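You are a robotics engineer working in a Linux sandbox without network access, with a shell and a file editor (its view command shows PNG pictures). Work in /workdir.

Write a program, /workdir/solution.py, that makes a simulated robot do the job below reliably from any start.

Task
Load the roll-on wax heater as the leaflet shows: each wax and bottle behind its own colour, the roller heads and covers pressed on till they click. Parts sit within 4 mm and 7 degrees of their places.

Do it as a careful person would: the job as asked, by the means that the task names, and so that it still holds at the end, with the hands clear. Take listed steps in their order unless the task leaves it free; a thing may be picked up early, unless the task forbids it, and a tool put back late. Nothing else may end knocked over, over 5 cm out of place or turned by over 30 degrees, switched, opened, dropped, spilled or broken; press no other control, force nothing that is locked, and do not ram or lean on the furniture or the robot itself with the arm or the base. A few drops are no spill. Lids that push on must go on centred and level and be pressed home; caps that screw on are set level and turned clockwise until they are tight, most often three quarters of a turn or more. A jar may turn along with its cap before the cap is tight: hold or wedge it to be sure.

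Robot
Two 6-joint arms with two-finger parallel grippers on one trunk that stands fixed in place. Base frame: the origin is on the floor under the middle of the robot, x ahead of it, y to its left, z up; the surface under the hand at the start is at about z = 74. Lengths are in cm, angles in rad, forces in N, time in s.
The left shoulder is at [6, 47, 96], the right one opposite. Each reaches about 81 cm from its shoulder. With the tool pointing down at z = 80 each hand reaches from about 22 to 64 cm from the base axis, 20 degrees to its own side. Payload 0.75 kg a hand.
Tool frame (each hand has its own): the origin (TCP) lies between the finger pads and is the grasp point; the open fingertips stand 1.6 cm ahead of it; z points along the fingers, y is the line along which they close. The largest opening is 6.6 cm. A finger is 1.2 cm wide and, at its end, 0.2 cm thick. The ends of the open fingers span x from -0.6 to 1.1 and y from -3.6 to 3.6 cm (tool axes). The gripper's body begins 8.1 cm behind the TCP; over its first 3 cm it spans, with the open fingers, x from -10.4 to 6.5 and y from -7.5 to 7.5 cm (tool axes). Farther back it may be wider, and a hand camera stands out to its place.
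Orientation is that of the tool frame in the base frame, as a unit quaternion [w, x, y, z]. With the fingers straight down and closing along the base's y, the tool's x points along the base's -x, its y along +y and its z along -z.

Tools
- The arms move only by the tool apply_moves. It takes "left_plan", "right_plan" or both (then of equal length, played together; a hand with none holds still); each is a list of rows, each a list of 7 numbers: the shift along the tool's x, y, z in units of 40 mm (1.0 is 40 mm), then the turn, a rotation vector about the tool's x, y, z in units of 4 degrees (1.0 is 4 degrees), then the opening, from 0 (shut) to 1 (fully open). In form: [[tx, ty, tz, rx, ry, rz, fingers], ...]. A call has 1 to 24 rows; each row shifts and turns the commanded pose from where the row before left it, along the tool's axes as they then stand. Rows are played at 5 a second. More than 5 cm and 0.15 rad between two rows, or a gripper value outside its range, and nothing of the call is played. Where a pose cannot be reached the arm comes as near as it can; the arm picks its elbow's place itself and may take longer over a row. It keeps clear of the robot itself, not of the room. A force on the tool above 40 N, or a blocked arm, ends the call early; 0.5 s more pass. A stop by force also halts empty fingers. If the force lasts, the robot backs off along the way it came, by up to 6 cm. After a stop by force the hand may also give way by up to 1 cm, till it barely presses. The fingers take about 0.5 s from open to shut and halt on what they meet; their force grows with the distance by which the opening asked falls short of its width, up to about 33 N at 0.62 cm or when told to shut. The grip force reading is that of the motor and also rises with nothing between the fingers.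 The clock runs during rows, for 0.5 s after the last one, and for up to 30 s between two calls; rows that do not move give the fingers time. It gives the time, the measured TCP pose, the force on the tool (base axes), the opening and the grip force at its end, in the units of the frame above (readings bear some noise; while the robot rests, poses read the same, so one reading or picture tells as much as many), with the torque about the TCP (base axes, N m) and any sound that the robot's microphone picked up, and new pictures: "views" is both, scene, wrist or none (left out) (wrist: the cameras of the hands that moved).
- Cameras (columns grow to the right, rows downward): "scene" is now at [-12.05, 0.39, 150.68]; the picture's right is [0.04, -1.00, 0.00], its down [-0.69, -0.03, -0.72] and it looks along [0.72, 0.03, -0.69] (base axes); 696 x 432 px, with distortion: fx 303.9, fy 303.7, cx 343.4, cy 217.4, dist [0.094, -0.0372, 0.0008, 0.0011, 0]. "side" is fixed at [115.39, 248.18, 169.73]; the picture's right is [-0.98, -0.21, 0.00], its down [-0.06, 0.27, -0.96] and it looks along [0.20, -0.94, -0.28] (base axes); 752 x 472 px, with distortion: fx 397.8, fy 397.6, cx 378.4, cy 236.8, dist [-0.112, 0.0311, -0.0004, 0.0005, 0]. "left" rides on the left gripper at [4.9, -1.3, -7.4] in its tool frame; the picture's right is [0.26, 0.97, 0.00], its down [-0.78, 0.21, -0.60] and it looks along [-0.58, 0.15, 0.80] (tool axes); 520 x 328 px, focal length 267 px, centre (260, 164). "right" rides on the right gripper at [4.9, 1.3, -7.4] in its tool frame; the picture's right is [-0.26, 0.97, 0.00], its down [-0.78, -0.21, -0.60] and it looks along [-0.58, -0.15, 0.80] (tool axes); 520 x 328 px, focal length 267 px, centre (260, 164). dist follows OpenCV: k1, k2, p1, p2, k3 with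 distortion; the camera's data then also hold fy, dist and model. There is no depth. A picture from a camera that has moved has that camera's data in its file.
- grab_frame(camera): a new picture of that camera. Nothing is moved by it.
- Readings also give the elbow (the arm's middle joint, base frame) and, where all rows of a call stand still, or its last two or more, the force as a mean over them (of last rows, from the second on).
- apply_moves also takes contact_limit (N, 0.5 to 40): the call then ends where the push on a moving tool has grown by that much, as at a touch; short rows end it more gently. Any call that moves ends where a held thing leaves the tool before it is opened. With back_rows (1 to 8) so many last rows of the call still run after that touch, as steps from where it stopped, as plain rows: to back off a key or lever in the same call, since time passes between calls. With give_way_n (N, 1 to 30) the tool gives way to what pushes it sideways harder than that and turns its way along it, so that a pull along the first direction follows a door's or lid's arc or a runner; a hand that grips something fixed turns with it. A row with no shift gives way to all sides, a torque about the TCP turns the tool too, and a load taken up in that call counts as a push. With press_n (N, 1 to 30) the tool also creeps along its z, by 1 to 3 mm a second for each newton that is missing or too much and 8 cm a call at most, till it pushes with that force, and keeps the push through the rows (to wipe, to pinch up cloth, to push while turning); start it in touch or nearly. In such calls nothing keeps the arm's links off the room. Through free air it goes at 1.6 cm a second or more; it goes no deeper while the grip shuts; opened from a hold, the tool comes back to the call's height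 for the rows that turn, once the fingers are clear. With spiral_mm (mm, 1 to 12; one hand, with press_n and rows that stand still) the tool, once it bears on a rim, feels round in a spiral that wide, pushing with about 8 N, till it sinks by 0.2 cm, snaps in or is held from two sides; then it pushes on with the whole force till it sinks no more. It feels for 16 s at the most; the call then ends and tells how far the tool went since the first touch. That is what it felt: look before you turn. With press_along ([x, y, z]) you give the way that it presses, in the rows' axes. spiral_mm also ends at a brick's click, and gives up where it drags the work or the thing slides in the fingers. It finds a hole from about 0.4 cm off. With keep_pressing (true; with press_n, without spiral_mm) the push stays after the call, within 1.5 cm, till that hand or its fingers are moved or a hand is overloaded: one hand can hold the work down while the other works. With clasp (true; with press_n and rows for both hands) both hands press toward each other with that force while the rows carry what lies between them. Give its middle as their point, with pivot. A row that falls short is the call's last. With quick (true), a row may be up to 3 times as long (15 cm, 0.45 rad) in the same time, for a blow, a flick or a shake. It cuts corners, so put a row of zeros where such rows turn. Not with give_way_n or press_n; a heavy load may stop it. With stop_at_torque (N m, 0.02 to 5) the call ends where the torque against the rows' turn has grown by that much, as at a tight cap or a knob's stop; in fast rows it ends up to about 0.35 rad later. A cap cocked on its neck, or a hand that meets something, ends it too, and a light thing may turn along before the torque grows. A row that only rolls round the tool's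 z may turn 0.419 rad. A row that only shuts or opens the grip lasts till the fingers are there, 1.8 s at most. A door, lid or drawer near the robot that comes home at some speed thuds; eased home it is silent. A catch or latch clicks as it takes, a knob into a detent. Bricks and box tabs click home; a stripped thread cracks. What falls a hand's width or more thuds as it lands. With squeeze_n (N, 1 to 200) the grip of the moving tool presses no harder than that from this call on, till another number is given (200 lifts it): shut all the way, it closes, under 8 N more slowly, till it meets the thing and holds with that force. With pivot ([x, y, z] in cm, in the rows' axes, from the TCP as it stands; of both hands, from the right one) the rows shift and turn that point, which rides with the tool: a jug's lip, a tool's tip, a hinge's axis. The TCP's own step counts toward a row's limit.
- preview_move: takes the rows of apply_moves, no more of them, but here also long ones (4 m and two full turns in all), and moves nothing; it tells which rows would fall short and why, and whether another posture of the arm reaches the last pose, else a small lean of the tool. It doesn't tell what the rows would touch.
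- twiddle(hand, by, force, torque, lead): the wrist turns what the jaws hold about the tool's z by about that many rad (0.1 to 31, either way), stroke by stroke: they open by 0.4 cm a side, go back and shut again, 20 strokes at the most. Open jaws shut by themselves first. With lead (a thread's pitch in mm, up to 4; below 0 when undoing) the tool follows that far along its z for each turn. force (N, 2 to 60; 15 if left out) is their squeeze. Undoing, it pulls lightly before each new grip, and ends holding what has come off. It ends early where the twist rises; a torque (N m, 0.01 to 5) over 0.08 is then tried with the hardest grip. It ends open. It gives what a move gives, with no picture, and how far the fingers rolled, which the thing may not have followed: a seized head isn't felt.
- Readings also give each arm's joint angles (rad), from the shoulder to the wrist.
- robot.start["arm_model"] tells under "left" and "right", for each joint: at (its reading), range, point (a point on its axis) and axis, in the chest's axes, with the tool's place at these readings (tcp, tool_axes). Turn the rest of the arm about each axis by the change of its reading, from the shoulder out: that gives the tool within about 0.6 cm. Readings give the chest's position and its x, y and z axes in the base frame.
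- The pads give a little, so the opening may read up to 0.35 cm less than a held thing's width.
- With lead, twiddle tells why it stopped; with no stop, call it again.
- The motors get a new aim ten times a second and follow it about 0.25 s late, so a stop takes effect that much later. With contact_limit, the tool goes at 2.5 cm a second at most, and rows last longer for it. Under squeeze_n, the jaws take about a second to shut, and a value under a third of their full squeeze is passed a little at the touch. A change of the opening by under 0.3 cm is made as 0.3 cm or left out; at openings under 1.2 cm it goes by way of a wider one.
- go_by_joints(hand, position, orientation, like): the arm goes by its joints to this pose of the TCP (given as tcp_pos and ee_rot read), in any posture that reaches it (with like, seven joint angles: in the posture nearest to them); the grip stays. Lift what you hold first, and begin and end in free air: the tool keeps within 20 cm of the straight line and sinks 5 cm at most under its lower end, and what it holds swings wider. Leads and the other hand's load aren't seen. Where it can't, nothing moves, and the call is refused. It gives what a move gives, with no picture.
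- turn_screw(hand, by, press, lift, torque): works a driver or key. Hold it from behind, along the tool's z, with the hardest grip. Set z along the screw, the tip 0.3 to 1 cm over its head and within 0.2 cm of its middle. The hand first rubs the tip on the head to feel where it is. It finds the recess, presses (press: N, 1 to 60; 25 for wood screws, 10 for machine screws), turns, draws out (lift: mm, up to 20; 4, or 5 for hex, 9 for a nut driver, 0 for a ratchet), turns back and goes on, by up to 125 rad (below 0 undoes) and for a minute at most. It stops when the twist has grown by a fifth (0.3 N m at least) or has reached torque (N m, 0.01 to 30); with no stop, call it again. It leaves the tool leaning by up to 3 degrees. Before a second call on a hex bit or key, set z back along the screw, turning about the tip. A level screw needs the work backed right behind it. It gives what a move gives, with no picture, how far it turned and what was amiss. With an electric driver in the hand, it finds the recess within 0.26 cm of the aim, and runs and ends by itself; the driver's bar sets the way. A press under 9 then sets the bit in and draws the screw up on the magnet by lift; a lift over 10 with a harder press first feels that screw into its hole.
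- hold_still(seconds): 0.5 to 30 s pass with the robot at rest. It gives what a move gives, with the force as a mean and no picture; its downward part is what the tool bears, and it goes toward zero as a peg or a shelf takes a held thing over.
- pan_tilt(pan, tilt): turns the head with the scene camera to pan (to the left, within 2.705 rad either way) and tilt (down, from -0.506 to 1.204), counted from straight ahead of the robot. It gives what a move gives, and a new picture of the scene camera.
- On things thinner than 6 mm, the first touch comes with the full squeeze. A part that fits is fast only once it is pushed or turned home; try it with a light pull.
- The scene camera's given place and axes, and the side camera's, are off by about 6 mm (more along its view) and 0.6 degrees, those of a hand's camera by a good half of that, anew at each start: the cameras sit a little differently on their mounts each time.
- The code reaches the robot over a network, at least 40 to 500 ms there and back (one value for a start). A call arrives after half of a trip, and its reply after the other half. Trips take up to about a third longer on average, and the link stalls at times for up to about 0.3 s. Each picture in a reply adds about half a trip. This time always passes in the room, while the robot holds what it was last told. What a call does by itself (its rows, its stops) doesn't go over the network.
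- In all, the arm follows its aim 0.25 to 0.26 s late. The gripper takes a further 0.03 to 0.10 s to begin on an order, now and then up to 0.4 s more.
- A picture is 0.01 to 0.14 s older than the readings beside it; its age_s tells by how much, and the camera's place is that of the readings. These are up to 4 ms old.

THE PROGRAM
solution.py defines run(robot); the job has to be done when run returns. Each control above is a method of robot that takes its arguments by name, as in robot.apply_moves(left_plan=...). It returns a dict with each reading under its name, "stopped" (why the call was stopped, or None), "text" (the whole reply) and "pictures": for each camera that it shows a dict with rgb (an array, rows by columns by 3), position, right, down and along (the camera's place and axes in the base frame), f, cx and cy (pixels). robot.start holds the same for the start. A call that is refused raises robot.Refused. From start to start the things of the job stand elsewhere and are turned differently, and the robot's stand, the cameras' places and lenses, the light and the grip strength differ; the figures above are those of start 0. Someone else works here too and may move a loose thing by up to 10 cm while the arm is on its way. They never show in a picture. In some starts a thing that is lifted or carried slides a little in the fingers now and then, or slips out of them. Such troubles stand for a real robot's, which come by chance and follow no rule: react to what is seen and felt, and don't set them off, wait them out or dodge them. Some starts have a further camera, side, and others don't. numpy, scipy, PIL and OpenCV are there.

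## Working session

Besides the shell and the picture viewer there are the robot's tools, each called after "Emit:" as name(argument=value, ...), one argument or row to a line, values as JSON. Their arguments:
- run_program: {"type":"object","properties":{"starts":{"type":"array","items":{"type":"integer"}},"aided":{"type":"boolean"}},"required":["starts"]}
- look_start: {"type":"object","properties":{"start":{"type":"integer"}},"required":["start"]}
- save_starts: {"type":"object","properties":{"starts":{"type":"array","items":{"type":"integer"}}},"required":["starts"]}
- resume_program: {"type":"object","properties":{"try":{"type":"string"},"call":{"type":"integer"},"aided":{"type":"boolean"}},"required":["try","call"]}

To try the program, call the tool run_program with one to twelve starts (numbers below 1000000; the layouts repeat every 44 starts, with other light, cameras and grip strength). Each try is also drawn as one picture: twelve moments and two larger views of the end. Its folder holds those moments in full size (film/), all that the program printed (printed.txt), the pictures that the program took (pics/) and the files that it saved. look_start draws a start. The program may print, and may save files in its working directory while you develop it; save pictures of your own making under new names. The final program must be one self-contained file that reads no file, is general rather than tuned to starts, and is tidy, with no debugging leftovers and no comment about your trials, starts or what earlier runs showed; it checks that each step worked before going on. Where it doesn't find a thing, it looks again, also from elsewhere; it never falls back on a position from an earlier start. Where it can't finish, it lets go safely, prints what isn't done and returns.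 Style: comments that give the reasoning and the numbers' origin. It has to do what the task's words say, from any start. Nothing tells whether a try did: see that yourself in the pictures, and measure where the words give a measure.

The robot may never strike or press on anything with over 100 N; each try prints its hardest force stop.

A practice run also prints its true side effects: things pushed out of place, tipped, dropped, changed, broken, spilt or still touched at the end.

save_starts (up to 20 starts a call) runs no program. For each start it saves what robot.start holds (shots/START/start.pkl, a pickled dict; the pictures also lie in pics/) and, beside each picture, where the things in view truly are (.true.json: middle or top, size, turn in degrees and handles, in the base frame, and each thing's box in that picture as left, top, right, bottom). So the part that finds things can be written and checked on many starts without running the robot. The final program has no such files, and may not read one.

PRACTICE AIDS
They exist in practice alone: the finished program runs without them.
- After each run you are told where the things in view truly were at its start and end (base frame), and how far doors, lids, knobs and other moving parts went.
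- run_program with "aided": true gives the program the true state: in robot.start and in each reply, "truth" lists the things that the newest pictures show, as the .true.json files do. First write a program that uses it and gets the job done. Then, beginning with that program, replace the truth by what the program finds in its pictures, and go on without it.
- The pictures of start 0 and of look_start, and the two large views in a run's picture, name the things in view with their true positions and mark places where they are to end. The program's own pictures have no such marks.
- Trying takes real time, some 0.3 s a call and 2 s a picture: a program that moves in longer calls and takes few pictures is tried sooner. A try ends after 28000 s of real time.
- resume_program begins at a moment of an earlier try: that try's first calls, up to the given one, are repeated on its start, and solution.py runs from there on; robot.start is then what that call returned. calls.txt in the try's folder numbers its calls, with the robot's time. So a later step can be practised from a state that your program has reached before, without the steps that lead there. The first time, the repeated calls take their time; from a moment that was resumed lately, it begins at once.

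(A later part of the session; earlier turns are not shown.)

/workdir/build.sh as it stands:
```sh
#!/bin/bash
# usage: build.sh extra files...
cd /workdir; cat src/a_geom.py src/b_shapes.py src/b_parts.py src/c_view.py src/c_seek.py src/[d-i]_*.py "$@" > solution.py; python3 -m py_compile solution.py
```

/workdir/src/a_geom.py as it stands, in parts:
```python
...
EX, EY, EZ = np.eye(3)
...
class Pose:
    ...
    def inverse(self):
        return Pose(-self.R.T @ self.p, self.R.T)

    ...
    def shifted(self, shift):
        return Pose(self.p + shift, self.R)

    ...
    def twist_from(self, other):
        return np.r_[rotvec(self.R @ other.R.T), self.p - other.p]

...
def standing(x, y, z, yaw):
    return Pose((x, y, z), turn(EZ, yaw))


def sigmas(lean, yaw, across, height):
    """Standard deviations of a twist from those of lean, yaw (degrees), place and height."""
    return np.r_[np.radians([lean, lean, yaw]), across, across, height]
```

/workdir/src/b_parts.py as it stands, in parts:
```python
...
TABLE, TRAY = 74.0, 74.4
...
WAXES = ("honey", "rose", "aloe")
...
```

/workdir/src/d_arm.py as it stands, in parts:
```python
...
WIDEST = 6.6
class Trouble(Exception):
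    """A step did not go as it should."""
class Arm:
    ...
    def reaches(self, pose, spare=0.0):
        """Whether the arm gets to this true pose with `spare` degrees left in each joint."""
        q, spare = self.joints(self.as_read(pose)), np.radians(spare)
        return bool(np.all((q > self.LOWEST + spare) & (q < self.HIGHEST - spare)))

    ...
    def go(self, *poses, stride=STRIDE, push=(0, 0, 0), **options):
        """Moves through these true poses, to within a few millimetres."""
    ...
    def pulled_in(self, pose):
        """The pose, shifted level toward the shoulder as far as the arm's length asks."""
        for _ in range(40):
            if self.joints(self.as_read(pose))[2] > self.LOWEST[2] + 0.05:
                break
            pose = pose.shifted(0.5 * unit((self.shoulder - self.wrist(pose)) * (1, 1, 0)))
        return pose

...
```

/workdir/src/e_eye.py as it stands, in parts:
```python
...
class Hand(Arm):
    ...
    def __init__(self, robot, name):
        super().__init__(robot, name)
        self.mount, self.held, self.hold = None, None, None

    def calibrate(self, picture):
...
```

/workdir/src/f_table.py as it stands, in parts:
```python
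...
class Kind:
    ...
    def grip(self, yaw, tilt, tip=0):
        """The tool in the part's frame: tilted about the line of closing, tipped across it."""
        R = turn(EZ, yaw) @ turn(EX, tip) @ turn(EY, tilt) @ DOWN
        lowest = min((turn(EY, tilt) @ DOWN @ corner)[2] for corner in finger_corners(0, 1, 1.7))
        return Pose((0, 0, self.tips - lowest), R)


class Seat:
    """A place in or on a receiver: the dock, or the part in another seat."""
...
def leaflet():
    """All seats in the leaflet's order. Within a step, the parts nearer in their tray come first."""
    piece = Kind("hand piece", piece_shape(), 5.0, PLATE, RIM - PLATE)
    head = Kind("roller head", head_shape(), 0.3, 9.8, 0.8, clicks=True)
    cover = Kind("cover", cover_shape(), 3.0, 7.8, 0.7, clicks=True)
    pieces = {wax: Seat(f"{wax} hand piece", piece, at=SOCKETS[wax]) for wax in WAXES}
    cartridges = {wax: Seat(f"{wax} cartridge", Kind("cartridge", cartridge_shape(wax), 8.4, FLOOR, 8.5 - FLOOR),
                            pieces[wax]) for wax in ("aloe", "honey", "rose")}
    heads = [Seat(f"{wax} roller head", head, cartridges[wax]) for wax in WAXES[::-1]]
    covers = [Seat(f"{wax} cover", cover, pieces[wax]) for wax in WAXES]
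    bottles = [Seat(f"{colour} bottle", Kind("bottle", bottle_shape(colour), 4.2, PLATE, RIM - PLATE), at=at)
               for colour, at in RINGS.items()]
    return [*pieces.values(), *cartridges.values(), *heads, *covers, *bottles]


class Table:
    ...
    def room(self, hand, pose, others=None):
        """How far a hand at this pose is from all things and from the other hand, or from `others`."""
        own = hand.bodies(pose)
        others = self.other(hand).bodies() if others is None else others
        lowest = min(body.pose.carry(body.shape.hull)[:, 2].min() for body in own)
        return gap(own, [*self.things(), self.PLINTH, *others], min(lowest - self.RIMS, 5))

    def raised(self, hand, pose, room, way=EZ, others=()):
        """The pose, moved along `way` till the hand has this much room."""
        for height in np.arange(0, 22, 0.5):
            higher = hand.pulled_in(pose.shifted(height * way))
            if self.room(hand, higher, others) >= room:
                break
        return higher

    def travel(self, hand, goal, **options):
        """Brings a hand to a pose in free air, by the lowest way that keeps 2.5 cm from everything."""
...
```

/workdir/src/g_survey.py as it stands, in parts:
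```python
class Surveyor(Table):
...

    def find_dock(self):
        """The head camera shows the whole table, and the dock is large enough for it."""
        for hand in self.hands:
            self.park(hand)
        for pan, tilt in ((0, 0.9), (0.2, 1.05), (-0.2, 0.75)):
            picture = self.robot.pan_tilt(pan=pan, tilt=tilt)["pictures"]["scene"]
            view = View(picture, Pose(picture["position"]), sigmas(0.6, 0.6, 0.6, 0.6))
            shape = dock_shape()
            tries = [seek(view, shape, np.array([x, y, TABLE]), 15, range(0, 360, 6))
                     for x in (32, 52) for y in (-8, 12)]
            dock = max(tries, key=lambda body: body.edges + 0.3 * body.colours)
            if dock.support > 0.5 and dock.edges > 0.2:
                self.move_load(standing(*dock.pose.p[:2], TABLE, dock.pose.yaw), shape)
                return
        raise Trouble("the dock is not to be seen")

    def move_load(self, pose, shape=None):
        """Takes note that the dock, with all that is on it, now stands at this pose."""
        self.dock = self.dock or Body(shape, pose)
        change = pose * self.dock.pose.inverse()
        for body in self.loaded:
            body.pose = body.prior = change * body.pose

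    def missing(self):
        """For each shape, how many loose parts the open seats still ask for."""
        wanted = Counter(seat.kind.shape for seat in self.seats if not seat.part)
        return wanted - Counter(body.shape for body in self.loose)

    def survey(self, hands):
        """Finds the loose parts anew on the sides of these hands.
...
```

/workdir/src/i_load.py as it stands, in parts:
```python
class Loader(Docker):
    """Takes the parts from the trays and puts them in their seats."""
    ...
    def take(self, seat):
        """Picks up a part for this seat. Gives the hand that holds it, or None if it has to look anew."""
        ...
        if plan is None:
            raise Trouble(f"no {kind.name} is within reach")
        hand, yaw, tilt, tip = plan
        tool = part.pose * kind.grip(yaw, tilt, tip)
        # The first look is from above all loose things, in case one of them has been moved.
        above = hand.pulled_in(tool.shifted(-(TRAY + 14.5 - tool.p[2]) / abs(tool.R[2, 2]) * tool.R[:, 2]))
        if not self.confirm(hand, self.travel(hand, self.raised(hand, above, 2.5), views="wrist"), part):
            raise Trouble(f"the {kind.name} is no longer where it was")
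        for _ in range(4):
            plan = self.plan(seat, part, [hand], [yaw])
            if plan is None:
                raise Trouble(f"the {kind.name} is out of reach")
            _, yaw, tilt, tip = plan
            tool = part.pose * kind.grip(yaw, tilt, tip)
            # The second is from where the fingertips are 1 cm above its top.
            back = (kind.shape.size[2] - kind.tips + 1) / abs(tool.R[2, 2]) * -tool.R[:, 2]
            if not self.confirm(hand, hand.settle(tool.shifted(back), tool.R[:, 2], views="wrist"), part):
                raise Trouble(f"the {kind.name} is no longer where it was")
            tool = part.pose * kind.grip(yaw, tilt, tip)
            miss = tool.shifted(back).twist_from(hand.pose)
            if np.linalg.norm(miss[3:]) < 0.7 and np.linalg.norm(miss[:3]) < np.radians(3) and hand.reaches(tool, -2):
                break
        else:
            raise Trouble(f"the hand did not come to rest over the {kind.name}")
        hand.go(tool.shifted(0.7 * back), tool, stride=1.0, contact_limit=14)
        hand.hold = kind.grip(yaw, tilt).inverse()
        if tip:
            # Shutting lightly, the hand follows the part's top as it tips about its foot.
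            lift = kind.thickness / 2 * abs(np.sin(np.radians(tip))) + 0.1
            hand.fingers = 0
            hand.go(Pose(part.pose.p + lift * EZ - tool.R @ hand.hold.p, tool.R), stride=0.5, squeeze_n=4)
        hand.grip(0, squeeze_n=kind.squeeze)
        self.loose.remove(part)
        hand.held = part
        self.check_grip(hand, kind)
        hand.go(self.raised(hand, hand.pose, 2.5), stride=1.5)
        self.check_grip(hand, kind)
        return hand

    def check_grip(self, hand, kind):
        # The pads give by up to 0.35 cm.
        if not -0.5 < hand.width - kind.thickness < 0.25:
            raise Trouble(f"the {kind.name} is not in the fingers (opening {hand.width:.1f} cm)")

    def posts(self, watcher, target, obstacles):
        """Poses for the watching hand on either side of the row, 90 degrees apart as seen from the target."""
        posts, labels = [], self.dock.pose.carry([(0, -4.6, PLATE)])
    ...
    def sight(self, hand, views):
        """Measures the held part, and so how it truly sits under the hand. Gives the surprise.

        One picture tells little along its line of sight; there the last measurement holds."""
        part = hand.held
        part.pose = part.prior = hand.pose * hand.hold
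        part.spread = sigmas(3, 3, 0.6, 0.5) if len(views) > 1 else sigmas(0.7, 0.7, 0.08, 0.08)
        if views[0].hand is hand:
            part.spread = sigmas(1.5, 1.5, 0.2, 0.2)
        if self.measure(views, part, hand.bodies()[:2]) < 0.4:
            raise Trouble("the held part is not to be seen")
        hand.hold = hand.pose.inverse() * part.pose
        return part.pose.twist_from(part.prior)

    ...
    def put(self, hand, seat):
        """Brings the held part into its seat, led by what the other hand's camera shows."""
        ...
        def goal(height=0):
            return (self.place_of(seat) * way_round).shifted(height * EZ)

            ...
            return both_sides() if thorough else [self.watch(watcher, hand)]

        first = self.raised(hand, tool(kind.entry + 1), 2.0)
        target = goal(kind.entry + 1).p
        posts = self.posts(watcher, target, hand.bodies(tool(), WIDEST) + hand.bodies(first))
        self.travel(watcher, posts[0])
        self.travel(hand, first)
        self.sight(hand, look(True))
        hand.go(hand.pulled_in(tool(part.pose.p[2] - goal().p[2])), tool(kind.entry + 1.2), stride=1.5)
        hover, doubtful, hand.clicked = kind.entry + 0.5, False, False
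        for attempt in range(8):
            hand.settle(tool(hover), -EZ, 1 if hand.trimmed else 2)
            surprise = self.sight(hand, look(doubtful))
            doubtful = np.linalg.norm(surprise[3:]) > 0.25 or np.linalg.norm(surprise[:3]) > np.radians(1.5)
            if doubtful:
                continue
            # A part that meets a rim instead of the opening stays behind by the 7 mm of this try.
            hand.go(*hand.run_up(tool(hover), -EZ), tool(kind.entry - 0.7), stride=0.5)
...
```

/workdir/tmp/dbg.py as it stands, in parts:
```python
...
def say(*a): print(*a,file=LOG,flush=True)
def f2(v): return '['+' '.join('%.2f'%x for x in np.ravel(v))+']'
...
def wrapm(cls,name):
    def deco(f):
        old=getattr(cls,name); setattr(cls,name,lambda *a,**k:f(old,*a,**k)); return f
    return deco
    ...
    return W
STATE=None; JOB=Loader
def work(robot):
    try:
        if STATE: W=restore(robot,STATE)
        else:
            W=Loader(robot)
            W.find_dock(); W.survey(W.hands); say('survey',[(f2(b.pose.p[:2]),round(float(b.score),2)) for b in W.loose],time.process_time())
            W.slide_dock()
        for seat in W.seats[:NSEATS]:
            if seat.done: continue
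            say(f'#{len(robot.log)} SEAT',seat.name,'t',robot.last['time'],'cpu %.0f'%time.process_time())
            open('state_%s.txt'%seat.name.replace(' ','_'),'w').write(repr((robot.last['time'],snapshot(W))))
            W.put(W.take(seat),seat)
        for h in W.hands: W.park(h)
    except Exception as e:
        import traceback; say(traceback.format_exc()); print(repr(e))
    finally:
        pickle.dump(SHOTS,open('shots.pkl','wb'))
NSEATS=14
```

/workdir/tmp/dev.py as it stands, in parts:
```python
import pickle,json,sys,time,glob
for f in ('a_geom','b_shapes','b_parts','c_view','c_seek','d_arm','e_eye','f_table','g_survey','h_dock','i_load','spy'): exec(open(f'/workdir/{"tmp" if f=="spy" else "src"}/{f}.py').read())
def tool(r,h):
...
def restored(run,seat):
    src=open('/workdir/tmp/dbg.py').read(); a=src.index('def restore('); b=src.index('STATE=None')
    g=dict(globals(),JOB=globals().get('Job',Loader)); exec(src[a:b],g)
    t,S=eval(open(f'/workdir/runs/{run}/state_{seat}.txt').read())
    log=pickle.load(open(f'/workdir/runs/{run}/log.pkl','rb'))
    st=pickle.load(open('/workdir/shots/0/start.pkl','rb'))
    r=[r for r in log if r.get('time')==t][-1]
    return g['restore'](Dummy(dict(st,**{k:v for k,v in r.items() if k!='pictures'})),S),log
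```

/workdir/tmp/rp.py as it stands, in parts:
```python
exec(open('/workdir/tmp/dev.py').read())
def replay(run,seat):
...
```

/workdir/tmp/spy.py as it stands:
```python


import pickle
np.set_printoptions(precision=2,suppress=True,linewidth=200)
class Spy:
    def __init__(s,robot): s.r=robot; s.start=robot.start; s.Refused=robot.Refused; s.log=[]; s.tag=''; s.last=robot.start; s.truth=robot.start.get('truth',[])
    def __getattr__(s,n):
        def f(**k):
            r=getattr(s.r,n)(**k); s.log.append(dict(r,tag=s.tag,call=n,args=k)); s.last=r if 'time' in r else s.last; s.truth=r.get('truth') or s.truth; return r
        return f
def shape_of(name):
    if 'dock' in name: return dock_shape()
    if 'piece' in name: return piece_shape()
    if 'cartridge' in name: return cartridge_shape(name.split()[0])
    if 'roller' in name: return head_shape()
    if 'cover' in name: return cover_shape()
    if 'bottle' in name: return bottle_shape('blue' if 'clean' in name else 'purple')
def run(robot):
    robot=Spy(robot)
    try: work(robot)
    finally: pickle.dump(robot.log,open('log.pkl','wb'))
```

View /workdir/tmp/a.png

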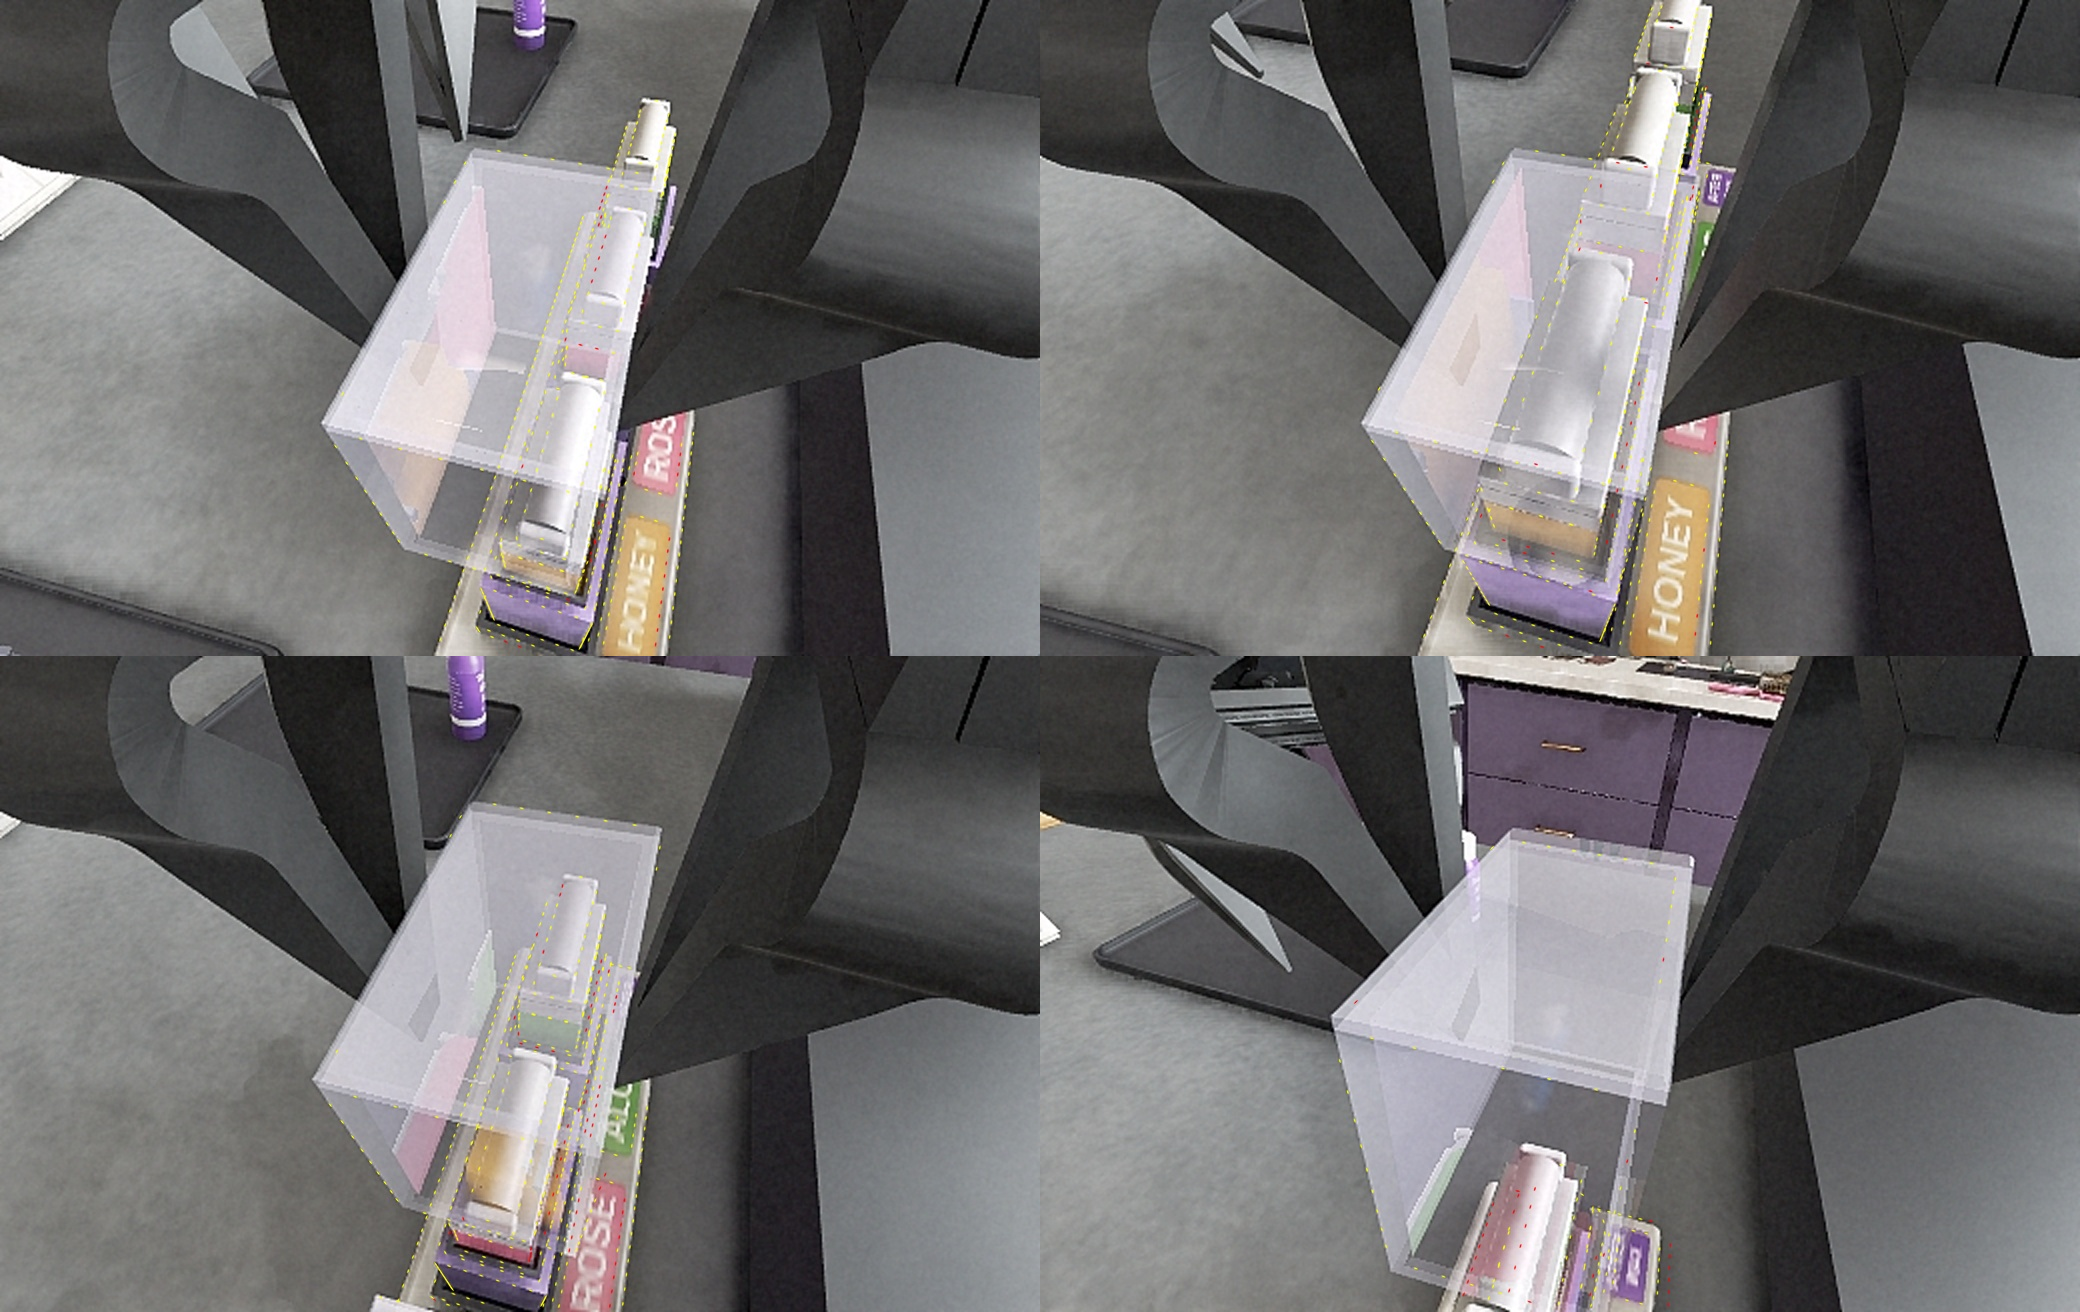

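```bash
cd /workdir && cp -r src src_bak_1800 && python3 - <<'E'
import re
def sub(f,a,b,n=1):
    s=open(f).read(); assert s.count(a)>=1,(f,a); open(f,'w').write(s.replace(a,b) if n==0 else s.replace(a,b,n))
sub('src/f_table.py','''    covers = [Seat(f"{wax} cover", cover, pieces[wax]) for wax in WAXES]''','''    covers = [Seat(f"{wax} cover", cover, pieces[wax]) for wax in WAXES[::-1]]''')
sub('src/i_load.py','''            if np.linalg.norm(miss[3:]) < 0.7 and np.linalg.norm(miss[:3]) < np.radians(3) and hand.reaches(tool, -2):''',
'''            if np.linalg.norm(miss[3:]) < 0.7 and np.linalg.norm(miss[:3]) < np.radians(3 + attempt) \\
                    and hand.reaches(tool, -2):''')
sub('src/i_load.py','''        for _ in range(4):
            plan = self.plan(seat, part, [hand], [yaw])''','''        for attempt in range(5):
            plan = self.plan(seat, part, [hand], [yaw])''')
sub('src/i_load.py','''        self.loose.remove(part)
        hand.held = part
        self.check_grip(hand, kind)
''','''        self.check_grip(hand, kind)
        self.loose.remove(part)
        hand.held, hand.origin = part, part.pose
''')
sub('src/i_load.py','''        hand.go(hand.pulled_in(tool(part.pose.p[2] - goal().p[2])), tool(kind.entry + 1.2), stride=1.5)
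''','''        hand.go(hand.pulled_in(tool(part.pose.p[2] - goal().p[2])), stride=1.5)
        hand.go(tool(kind.entry + 1.2), stride=1.5, contact_limit=12)
''')
sub('src/i_load.py','''        part = hand.held
        part.pose = part.prior = hand.pose * hand.hold
''','''        part = hand.held
        self.check_grip(hand)
        part.pose = part.prior = hand.pose * hand.hold
''')
sub('src/i_load.py','''        self.check_grip(hand, kind)
        self.loose.remove(part)
        hand.held, hand.origin = part, part.pose
        hand.go(self.raised(hand, hand.pose, 2.5), stride=1.5)
        self.check_grip(hand, kind)
        return hand

    def check_grip(self, hand, kind):
        # The pads give by up to 0.35 cm.
        if not -0.5 < hand.width - kind.thickness < 0.25:
            raise Trouble(f"the {kind.name} is not in the fingers (opening {hand.width:.1f} cm)")
''','''        if not hand.grips(part):
            raise Trouble(f"the fingers missed the {kind.name} (opening {hand.width:.1f} cm)")
        self.loose.remove(part)
        hand.held, hand.origin = part, part.pose
        hand.go(self.raised(hand, hand.pose, 2.5), stride=1.5)
        self.check_grip(hand)
        return hand

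    def check_grip(self, hand):
        if not hand.grips(hand.held):
            raise Trouble(f"the part has left the fingers (opening {hand.width:.1f} cm)")
''')
sub('src/e_eye.py','''        self.mount, self.held, self.hold = None, None, None
''','''        self.mount = self.held = self.hold = self.origin = None

    def grips(self, part):
        """Whether the opening is that of this part's thickness; the pads give by up to 0.35 cm."""
        return -0.5 < self.width - part.shape.size[1] < 0.25
''')
open('src/j_job.py','w').write('''

class Job(Loader):
    """Works through the leaflet, and begins a step afresh when it goes wrong."""

    def withdraw(self, hand):
        """Gets a hand clear, straight up. One that holds nothing opens first."""
        if hand.held and not hand.grips(hand.held):
            hand.held = None
        if not hand.held and hand.fingers < 1:
            hand.grip(WIDEST)
        if self.room(hand, hand.pose, ()) < 2.5:
            hand.go(self.raised(hand, hand.pose, 3), stride=1.5)

    def set_down(self, hand):
        """Stands the held part back where it was taken from."""
        part = hand.held
        tool = hand.origin * hand.hold.inverse()
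        self.travel(hand, self.raised(hand, tool, 2.5))
        try:
            hand.go(hand.pulled_in(tool.shifted(1.2 * EZ)), hand.pulled_in(tool.shifted(-0.8 * EZ)), stride=1.0, contact_limit=7)
        except Trouble:
            pass
        hand.grip(WIDEST)
        hand.held, part.pose, part.spread = None, hand.origin, self.STANDING
        self.loose.append(part)
        self.withdraw(hand)

    def regroup(self, seat, attempt):
        """Finds out anew where everything is."""
        for hand in self.hands:
            self.withdraw(hand)
        self.find_dock(keep=True)
        if seat.part and not seat.done:
            seat.part = None
        for hand in self.hands:
            if hand.held and attempt % 2:
                self.set_down(hand)
        if not any(hand.held for hand in self.hands):
            self.survey(self.hands)

    def fill(self, seat):
        for attempt in range(4):
            try:
                if attempt:
                    self.regroup(seat, attempt - 1)
                self.put(next((hand for hand in self.hands if hand.held), None) or self.take(seat), seat)
                return
            except Trouble as trouble:
                print(f"{seat.name}: {trouble}")
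        for hand in self.hands:
            self.withdraw(hand)
            if hand.held:
                self.set_down(hand)
''')
sub('src/g_survey.py','''    def find_dock(self):''','''    def find_dock(self, keep=False):''')
sub('src/g_survey.py','''            if dock.support > 0.5 and dock.edges > 0.2:
                self.move_load(standing(*dock.pose.p[:2], TABLE, dock.pose.yaw), shape)
''','''            if dock.support > 0.5 and dock.edges > 0.2:
                pose = standing(*dock.pose.p[:2], TABLE, dock.pose.yaw)
                if not keep or np.linalg.norm(pose.twist_from(self.dock.pose) / sigmas(1, 3, 2, 1)) > 1:
                    self.move_load(pose, shape)
''')
sub('build.sh','[d-i]','[d-j]')
sub('tmp/dev.py',"'i_load','spy'","'i_load','j_job','spy'")
sub('tmp/dbg.py','JOB=Loader','JOB=Job')
sub('tmp/dbg.py','W=Loader(robot)','W=Job(robot)')
sub('tmp/dbg.py','            W.put(W.take(seat),seat)\n','            if seat.below is None or seat.below.done: W.fill(seat)\n            if not seat.done and STOP: break\n')
sub('tmp/dbg.py','NSEATS=14','''NSEATS=14; STOP=True
_print=print
def print(*a,**k):
    if 'file' not in k: say('!!!',*a)
    _print(*a,**k)
@wrapm(Surveyor,'survey')
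def _(old,W,hands):
    old(W,hands); say(f'#{len(W.robot.log)} survey',[(f2(b.pose.p[:2]),round(float(b.score),2)) for b in W.loose],'missing',sum(W.missing().values()))
''')
sub('tmp/dbg.py',"W.survey(W.hands); say('survey',[(f2(b.pose.p[:2]),round(float(b.score),2)) for b in W.loose],time.process_time())","W.survey(W.hands)")
E
sed -n '/def find_dock/,/def move_load/p' src/g_survey.py; echo 'NSEATS=14' > tmp/x5.py; ./build.sh tmp/spy.py tmp/dbg.py tmp/x5.py
```

```text
    def find_dock(self, keep=False):
        """The head camera shows the whole table, and the dock is large enough for it."""
        for hand in self.hands:
            self.park(hand)
        for pan, tilt in ((0, 0.9), (0.2, 1.05), (-0.2, 0.75)):
            picture = self.robot.pan_tilt(pan=pan, tilt=tilt)["pictures"]["scene"]
            view = View(picture, Pose(picture["position"]), sigmas(0.6, 0.6, 0.6, 0.6))
            shape = dock_shape()
            tries = [seek(view, shape, np.array([x, y, TABLE]), 15, range(0, 360, 6))
                     for x in (32, 52) for y in (-8, 12)]
            dock = max(tries, key=lambda body: body.edges + 0.3 * body.colours)
            if dock.support > 0.5 and dock.edges > 0.2:
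                pose = standing(*dock.pose.p[:2], TABLE, dock.pose.yaw)
                if not keep or np.linalg.norm(pose.twist_from(self.dock.pose) / sigmas(1, 3, 2, 1)) > 1:
                    self.move_load(pose, shape)
                return
        raise Trouble("the dock is not to be seen")

    def move_load(self, pose, shape=None):
```

```bash
cd /workdir && df -h . | tail -1; du -sh runs/015_start0 runs/014_start0 runs; free -g | head -2
```

```text
/dev/vda        252G  2.3G   79G   3% /
103M	runs/015_start0
37M	runs/014_start0
483M	runs
               total        used        free      shared  buff/cache   available
Mem:               3           0           3           0           0           3
```

Emit:
run_program(
  starts=[1,2,3,4,5,6],
  aided=true,
)

```text
start 1: the program ran to its end; ended at 267 s after 81 calls; force stops 0; side effects: none; picture: runs/017_start1/film.png
truly, at the start (base frame, cm): wax heater dock middle [49.6, -5.2, 75.7], turned 80.0 degrees; wax hand piece middle [49.7, 32.1, 78.7], turned -96.0 degrees; honey wax cartridge middle [58.0, -44.0, 79.7], turned -85.0 degrees; wax hand piece middle [56.6, 31.9, 78.7], turned -93.0 degrees; rose wax cartridge middle [64.9, -44.0, 79.7], turned -89.0 degrees; wax hand piece middle [63.5, 31.7, 78.7], turned -90.0 degrees; aloe wax cartridge middle [51.1, -44.0, 79.7], turned -93.0 degrees; wax cleanser bottle middle [42.8, 32.6, 79.2], turned -102.0 degrees; wax oil bottle middle [44.2, -44.3, 79.2], turned -80.0 degrees; roller head middle [44.2, -33.3, 75.8], turned -95.0 degrees; heater cover middle [42.5, 21.6, 77.4], turned -88.0 degrees; roller head middle [51.1, -33.3, 75.8], turned -89.0 degrees; heater cover middle [49.4, 21.4, 77.4], turned -93.0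 degrees; roller head middle [58.0, -33.3, 75.8], turned -83.0 degrees; heater cover middle [56.3, 21.2, 77.4], turned -98.0 degrees; wax tray middle [54.5, -38.5, 74.6], turned -90.0 degrees
truly, at the end (base frame, cm): wax heater dock middle [28.2, 0.3, 75.7], turned -89.0 degrees; wax hand piece middle [28.8, 8.4, 79.6], turned -89.0 degrees; honey wax cartridge middle [58.0, -44.0, 79.7], turned -85.0 degrees; wax hand piece middle [29.0, 0.4, 79.6], turned 91.0 degrees; rose wax cartridge middle [64.9, -44.0, 79.7], turned -89.0 degrees; wax hand piece middle [63.5, 31.7, 78.7], turned -90.0 degrees; aloe wax cartridge middle [51.1, -44.0, 79.7], turned -93.0 degrees; wax cleanser bottle middle [42.8, 32.6, 79.2], turned -102.0 degrees; wax oil bottle middle [44.2, -44.3, 79.2], turned -80.0 degrees; roller head middle [44.2, -33.3, 75.8], turned -95.0 degrees; heater cover middle [42.5, 21.6, 77.4], turned -88.0 degrees; roller head middle [51.1, -33.3, 75.8], turned -89.0 degrees; heater cover middle [49.4, 21.4, 77.4], turned -93.0 degrees; roller head middle [58.0, -33.3, 75.8], turned -83.0 degrees; heater cover middle [56.3, 21.2, 77.4], turned -98.0 degrees; heater tray middle [52.9, 26.8, 74.6], turned -92.0 degrees
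aloe hand piece: the left hand has no free way
TypeError("_() got an unexpected keyword argument 'keep'")

start 2: the program ran to its end; ended at 380 s after 132 calls; force stops 0; side effects: wax cartridge2 is still touched; picture: runs/017_start2/film.png
truly, at the start (base frame, cm): wax heater dock middle [53.3, 3.8, 75.7], turned 167.0 degrees; wax hand piece middle [53.1, 37.2, 78.7], turned -96.0 degrees; honey wax cartridge middle [61.3, -39.0, 79.7], turned -80.0 degrees; wax hand piece middle [60.0, 36.9, 78.7], turned -93.0 degrees; rose wax cartridge middle [68.2, -38.3, 79.7], turned -84.0 degrees; wax hand piece middle [66.9, 36.6, 78.7], turned -90.0 degrees; aloe wax cartridge middle [54.4, -39.6, 79.7], turned -88.0 degrees; wax cleanser bottle middle [46.2, 37.8, 79.2], turned -102.0 degrees; wax oil bottle middle [47.6, -40.6, 79.2], turned -75.0 degrees; roller head middle [46.6, -29.6, 75.8], turned -90.0 degrees; heater cover middle [45.7, 26.8, 77.4], turned -88.0 degrees; roller head middle [53.4, -29.0, 75.8], turned -84.0 degrees; heater cover middle [52.6, 26.5, 77.4], turned -93.0 degrees; roller head middle [60.3, -28.3, 75.8], turned -78.0 degrees; heater cover middle [59.5, 26.2, 77.4], turned -98.0 degrees
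truly, at the end (base frame, cm): wax heater dock middle [27.6, -0.4, 75.7], turned -92.0 degrees; wax hand piece middle [28.7, 7.6, 79.6], turned 88.0 degrees; honey wax cartridge middle [61.3, -39.0, 79.7], turned -80.0 degrees; wax hand piece middle [28.3, -0.4, 79.6], turned 88.0 degrees; rose wax cartridge middle [68.2, -38.3, 79.7], turned -84.0 degrees; wax hand piece middle [28.1, -8.4, 79.6], turned 88.0 degrees; aloe wax cartridge middle [27.7, -8.1, 92.4], turned -94.0 degrees; wax cleanser bottle middle [46.2, 37.8, 79.2], turned -102.0 degrees; wax oil bottle middle [47.6, -40.6, 79.2], turned -75.0 degrees; roller head middle [46.6, -29.6, 75.8], turned -90.0 degrees; heater cover middle [45.7, 26.8, 77.4], turned -88.0 degrees; roller head middle [53.4, -29.0, 75.8], turned -84.0 degrees; heater cover middle [52.6, 26.5, 77.4], turned -93.0 degrees; roller head middle [60.3, -28.3, 75.8], turned -78.0 degrees; heater cover middle [59.5, 26.2, 77.4], turned -98.0 degrees; heater tray middle [56.2, 31.9, 74.6], turned -92.0 degrees
aloe cartridge: the left hand has no free way
TypeError("_() got an unexpected keyword argument 'keep'")

start 3: the program ran to its end; ended at 1038 s after 412 calls; force stops 0; side effects: none; picture: runs/017_start3/film.png
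truly, at the start (base frame, cm): wax heater dock middle [48.7, -1.7, 75.7], turned 113.0 degrees; wax hand piece middle [48.7, 36.3, 78.7], turned -91.0 degrees; honey wax cartridge middle [58.0, -39.0, 79.7], turned -85.0 degrees; wax hand piece middle [55.6, 36.6, 78.7], turned -88.0 degrees; rose wax cartridge middle [64.9, -39.0, 79.7], turned -89.0 degrees; wax hand piece middle [62.5, 37.0, 78.7], turned -85.0 degrees; aloe wax cartridge middle [51.1, -39.0, 79.7], turned -93.0 degrees; wax cleanser bottle middle [41.8, 36.2, 79.2], turned -97.0 degrees; wax oil bottle middle [44.2, -39.3, 79.2], turned -80.0 degrees; roller head middle [44.2, -28.3, 75.8], turned -95.0 degrees; heater cover middle [42.4, 25.2, 77.4], turned -83.0 degrees; roller head middle [51.1, -28.3, 75.8], turned -89.0 degrees; heater cover middle [49.3, 25.6, 77.4], turned -88.0 degrees; roller head middle [58.0, -28.3, 75.8], turned -83.0 degrees; heater cover middle [56.2, 26.0, 77.4], turned -93.0 degrees; heater tray middle [52.4, 31.3, 74.6], turned -87.0 degrees
truly, at the end (base frame, cm): wax heater dock middle [27.8, 0.3, 75.7], turned -90.0 degrees; wax hand piece middle [28.6, 8.3, 79.6], turned -90.0 degrees; honey wax cartridge middle [28.6, 8.2, 81.2], turned 90.0 degrees; wax hand piece middle [28.6, 0.3, 79.6], turned 91.0 degrees; rose wax cartridge middle [28.6, 0.3, 81.2], turned -88.0 degrees; wax hand piece middle [28.6, -7.7, 79.6], turned -89.0 degrees; aloe wax cartridge middle [28.7, -7.7, 81.2], turned -89.0 degrees; wax cleanser bottle middle [28.6, 15.0, 80.2], turned -179.0 degrees; wax oil bottle middle [28.7, -14.3, 80.2], turned 171.0 degrees; roller head middle [28.8, -7.7, 87.1], turned -89.0 degrees; heater cover middle [28.6, -7.7, 86.2], turned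 -89.0 degrees; roller head middle [28.6, 0.3, 87.1], turned -89.0 degrees; heater cover middle [28.6, 0.3, 86.2], turned -89.0 degrees; roller head middle [28.7, 8.2, 87.1], turned -89.0 degrees; heater cover middle [28.6, 8.3, 86.2], turned -89.0 degrees; wax tray middle [54.5, -33.5, 74.6], turned -90.0 degrees

start 4: the program ran to its end; ended at 186 s after 51 calls; force stops 0; side effects: none; picture: runs/017_start4/film.png
truly, at the start (base frame, cm): wax heater dock middle [55.0, 2.8, 75.7], turned 66.0 degrees; wax hand piece middle [49.7, 42.6, 78.7], turned -100.0 degrees; honey wax cartridge middle [57.8, -33.6, 79.7], turned -84.0 degrees; wax hand piece middle [56.6, 41.9, 78.7], turned -97.0 degrees; rose wax cartridge middle [64.7, -33.5, 79.7], turned -88.0 degrees; wax hand piece middle [63.5, 41.2, 78.7], turned -94.0 degrees; aloe wax cartridge middle [50.9, -33.7, 79.7], turned -92.0 degrees; wax cleanser bottle middle [42.9, 43.6, 79.2], turned -106.0 degrees; wax oil bottle middle [44.0, -34.1, 79.2], turned -79.0 degrees; roller head middle [43.8, -23.1, 75.8], turned -94.0 degrees; heater cover middle [41.8, 32.6, 77.4], turned -92.0 degrees; roller head middle [50.7, -23.0, 75.8], turned -88.0 degrees; heater cover middle [48.7, 31.9, 77.4], turned -97.0 degrees; roller head middle [57.6, -22.9, 75.8], turned -82.0 degrees; heater cover middle [55.5, 31.2, 77.4], turned -102.0 degrees; wax tray middle [54.2, -28.2, 74.6], turned -89.0 degrees
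truly, at the end (base frame, cm): wax heater dock middle [28.0, -0.1, 75.7], turned -89.0 degrees; wax hand piece middle [49.7, 42.6, 78.7], turned -100.0 degrees; honey wax cartridge middle [57.8, -33.6, 79.7], turned -84.0 degrees; wax hand piece middle [56.6, 41.9, 78.7], turned -97.0 degrees; rose wax cartridge middle [64.7, -33.5, 79.7], turned -88.0 degrees; wax hand piece middle [63.5, 41.2, 78.7], turned -94.0 degrees; aloe wax cartridge middle [50.9, -33.7, 79.7], turned -92.0 degrees; wax cleanser bottle middle [42.9, 43.6, 79.2], turned -106.0 degrees; wax oil bottle middle [44.0, -34.1, 79.2], turned -79.0 degrees; roller head middle [43.8, -23.1, 75.8], turned -94.0 degrees; heater cover middle [41.8, 32.6, 77.4], turned -92.0 degrees; roller head middle [50.7, -23.0, 75.8], turned -88.0 degrees; heater cover middle [48.7, 31.9, 77.4], turned -97.0 degrees; roller head middle [57.6, -22.9, 75.8], turned -82.0 degrees; heater cover middle [55.5, 31.2, 77.4], turned -102.0 degrees; heater tray middle [52.6, 37.1, 74.6], turned -96.0 degrees
the left arm stopped: stopped in row 23 (left hand): the held thing left the tool; the commanded pose is now the measured one
honey hand piece: the hand piece is no longer where it was
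TypeError("_() got an unexpected keyword argument 'keep'")

start 5: the program ran to its end; ended at 774 s after 322 calls; force stops 0; side effects: wax cover0 is still touched; picture: runs/017_start5/film.png
truly, at the start (base frame, cm): wax heater dock middle [53.7, -0.2, 75.7], turned -141.0 degrees; wax hand piece middle [55.2, 37.0, 78.7], turned -93.0 degrees; honey wax cartridge middle [61.8, -39.1, 79.7], turned -87.0 degrees; wax hand piece middle [62.1, 37.1, 78.7], turned -90.0 degrees; rose wax cartridge middle [68.7, -39.3, 79.7], turned -91.0 degrees; wax hand piece middle [69.0, 37.2, 78.7], turned -87.0 degrees; aloe wax cartridge middle [54.9, -38.8, 79.7], turned -95.0 degrees; wax cleanser bottle middle [48.3, 37.3, 79.2], turned -99.0 degrees; wax oil bottle middle [48.0, -38.9, 79.2], turned -82.0 degrees; roller head middle [48.4, -27.9, 75.8], turned -97.0 degrees; heater cover middle [48.4, 26.3, 77.4], turned -85.0 degrees; roller head middle [55.3, -28.1, 75.8], turned -91.0 degrees; heater cover middle [55.3, 26.3, 77.4], turned -90.0 degrees; roller head middle [62.2, -28.4, 75.8], turned -85.0 degrees; heater cover middle [62.2, 26.4, 77.4], turned -95.0 degrees
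truly, at the end (base frame, cm): wax heater dock middle [27.8, 0.1, 75.7], turned -89.0 degrees; wax hand piece middle [28.5, 8.1, 79.6], turned 91.0 degrees; honey wax cartridge middle [28.5, 8.0, 81.2], turned -89.0 degrees; wax hand piece middle [28.6, 0.1, 79.6], turned 90.0 degrees; rose wax cartridge middle [28.6, 0.0, 81.2], turned 90.0 degrees; wax hand piece middle [28.6, -7.9, 79.6], turned -89.0 degrees; aloe wax cartridge middle [28.6, -8.0, 81.2], turned -89.0 degrees; wax cleanser bottle middle [48.3, 37.3, 79.2], turned -99.0 degrees; wax oil bottle middle [48.0, -38.9, 79.2], turned -82.0 degrees; roller head middle [28.6, -8.0, 87.1], turned -89.0 degrees; heater cover middle [28.1, -7.8, 94.2], turned 94.0 degrees; roller head middle [28.6, 0.0, 87.1], turned -89.0 degrees; heater cover middle [55.3, 26.3, 77.4], turned -90.0 degrees; roller head middle [28.5, 8.0, 87.2], turned -90.0 degrees; heater cover middle [62.2, 26.4, 77.4], turned -95.0 degrees; wax tray middle [58.5, -33.4, 74.6], turned -92.0 degrees
aloe cover: the left arm stopped: stopped in row 5 (left hand): the force on the tool changed by as much as was asked; the commanded pose now lies on the row's line, as far along as the tool got
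TypeError("_() got an unexpected keyword argument 'keep'")

start 6: the program ran to its end; ended at 453 s after 145 calls; force stops 0; side effects: none; picture: runs/017_start6/film.png
truly, at the start (base frame, cm): wax heater dock middle [50.3, 3.1, 75.7], turned -102.0 degrees; wax hand piece middle [49.4, 41.5, 78.7], turned -90.0 degrees; honey wax cartridge middle [58.0, -34.0, 79.7], turned -85.0 degrees; wax hand piece middle [56.3, 42.0, 78.7], turned -87.0 degrees; rose wax cartridge middle [64.9, -34.0, 79.7], turned -89.0 degrees; wax hand piece middle [63.2, 42.4, 78.7], turned -84.0 degrees; aloe wax cartridge middle [51.1, -34.0, 79.7], turned -93.0 degrees; wax cleanser bottle middle [42.5, 41.4, 79.2], turned -96.0 degrees; wax oil bottle middle [44.2, -34.3, 79.2], turned -80.0 degrees; roller head middle [44.2, -23.3, 75.8], turned -95.0 degrees; heater cover middle [43.2, 30.4, 77.4], turned -82.0 degrees; roller head middle [51.1, -23.3, 75.8], turned -89.0 degrees; heater cover middle [50.1, 30.9, 77.4], turned -87.0 degrees; roller head middle [58.0, -23.3, 75.8], turned -83.0 degrees; heater cover middle [57.0, 31.3, 77.4], turned -92.0 degrees; wax tray middle [54.5, -28.5, 74.6], turned -90.0 degrees
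truly, at the end (base frame, cm): wax heater dock middle [27.4, 1.1, 75.7], turned -89.0 degrees; wax hand piece middle [28.1, 9.1, 79.6], turned 91.0 degrees; honey wax cartridge middle [58.0, -34.0, 79.7], turned -85.0 degrees; wax hand piece middle [28.2, 1.1, 79.6], turned 91.0 degrees; rose wax cartridge middle [64.9, -34.0, 79.7], turned -89.0 degrees; wax hand piece middle [28.3, -6.9, 79.6], turned -89.0 degrees; aloe wax cartridge middle [51.1, -34.0, 79.7], turned -93.0 degrees; wax cleanser bottle middle [42.5, 41.4, 79.2], turned -96.0 degrees; wax oil bottle middle [44.2, -34.3, 79.2], turned -80.0 degrees; roller head middle [44.2, -23.3, 75.8], turned -95.0 degrees; heater cover middle [43.2, 30.4, 77.4], turned -82.0 degrees; roller head middle [51.1, -23.3, 75.8], turned -89.0 degrees; heater cover middle [50.1, 30.9, 77.4], turned -87.0 degrees; roller head middle [58.0, -23.3, 75.8], turned -83.0 degrees; heater cover middle [57.0, 31.3, 77.4], turned -92.0 degrees; wax tray middle [54.5, -28.5, 74.6], turned -90.0 degrees
aloe cartridge: the fingers missed the cartridge (opening 1.4 cm)
TypeError("_() got an unexpected keyword argument 'keep'")
```

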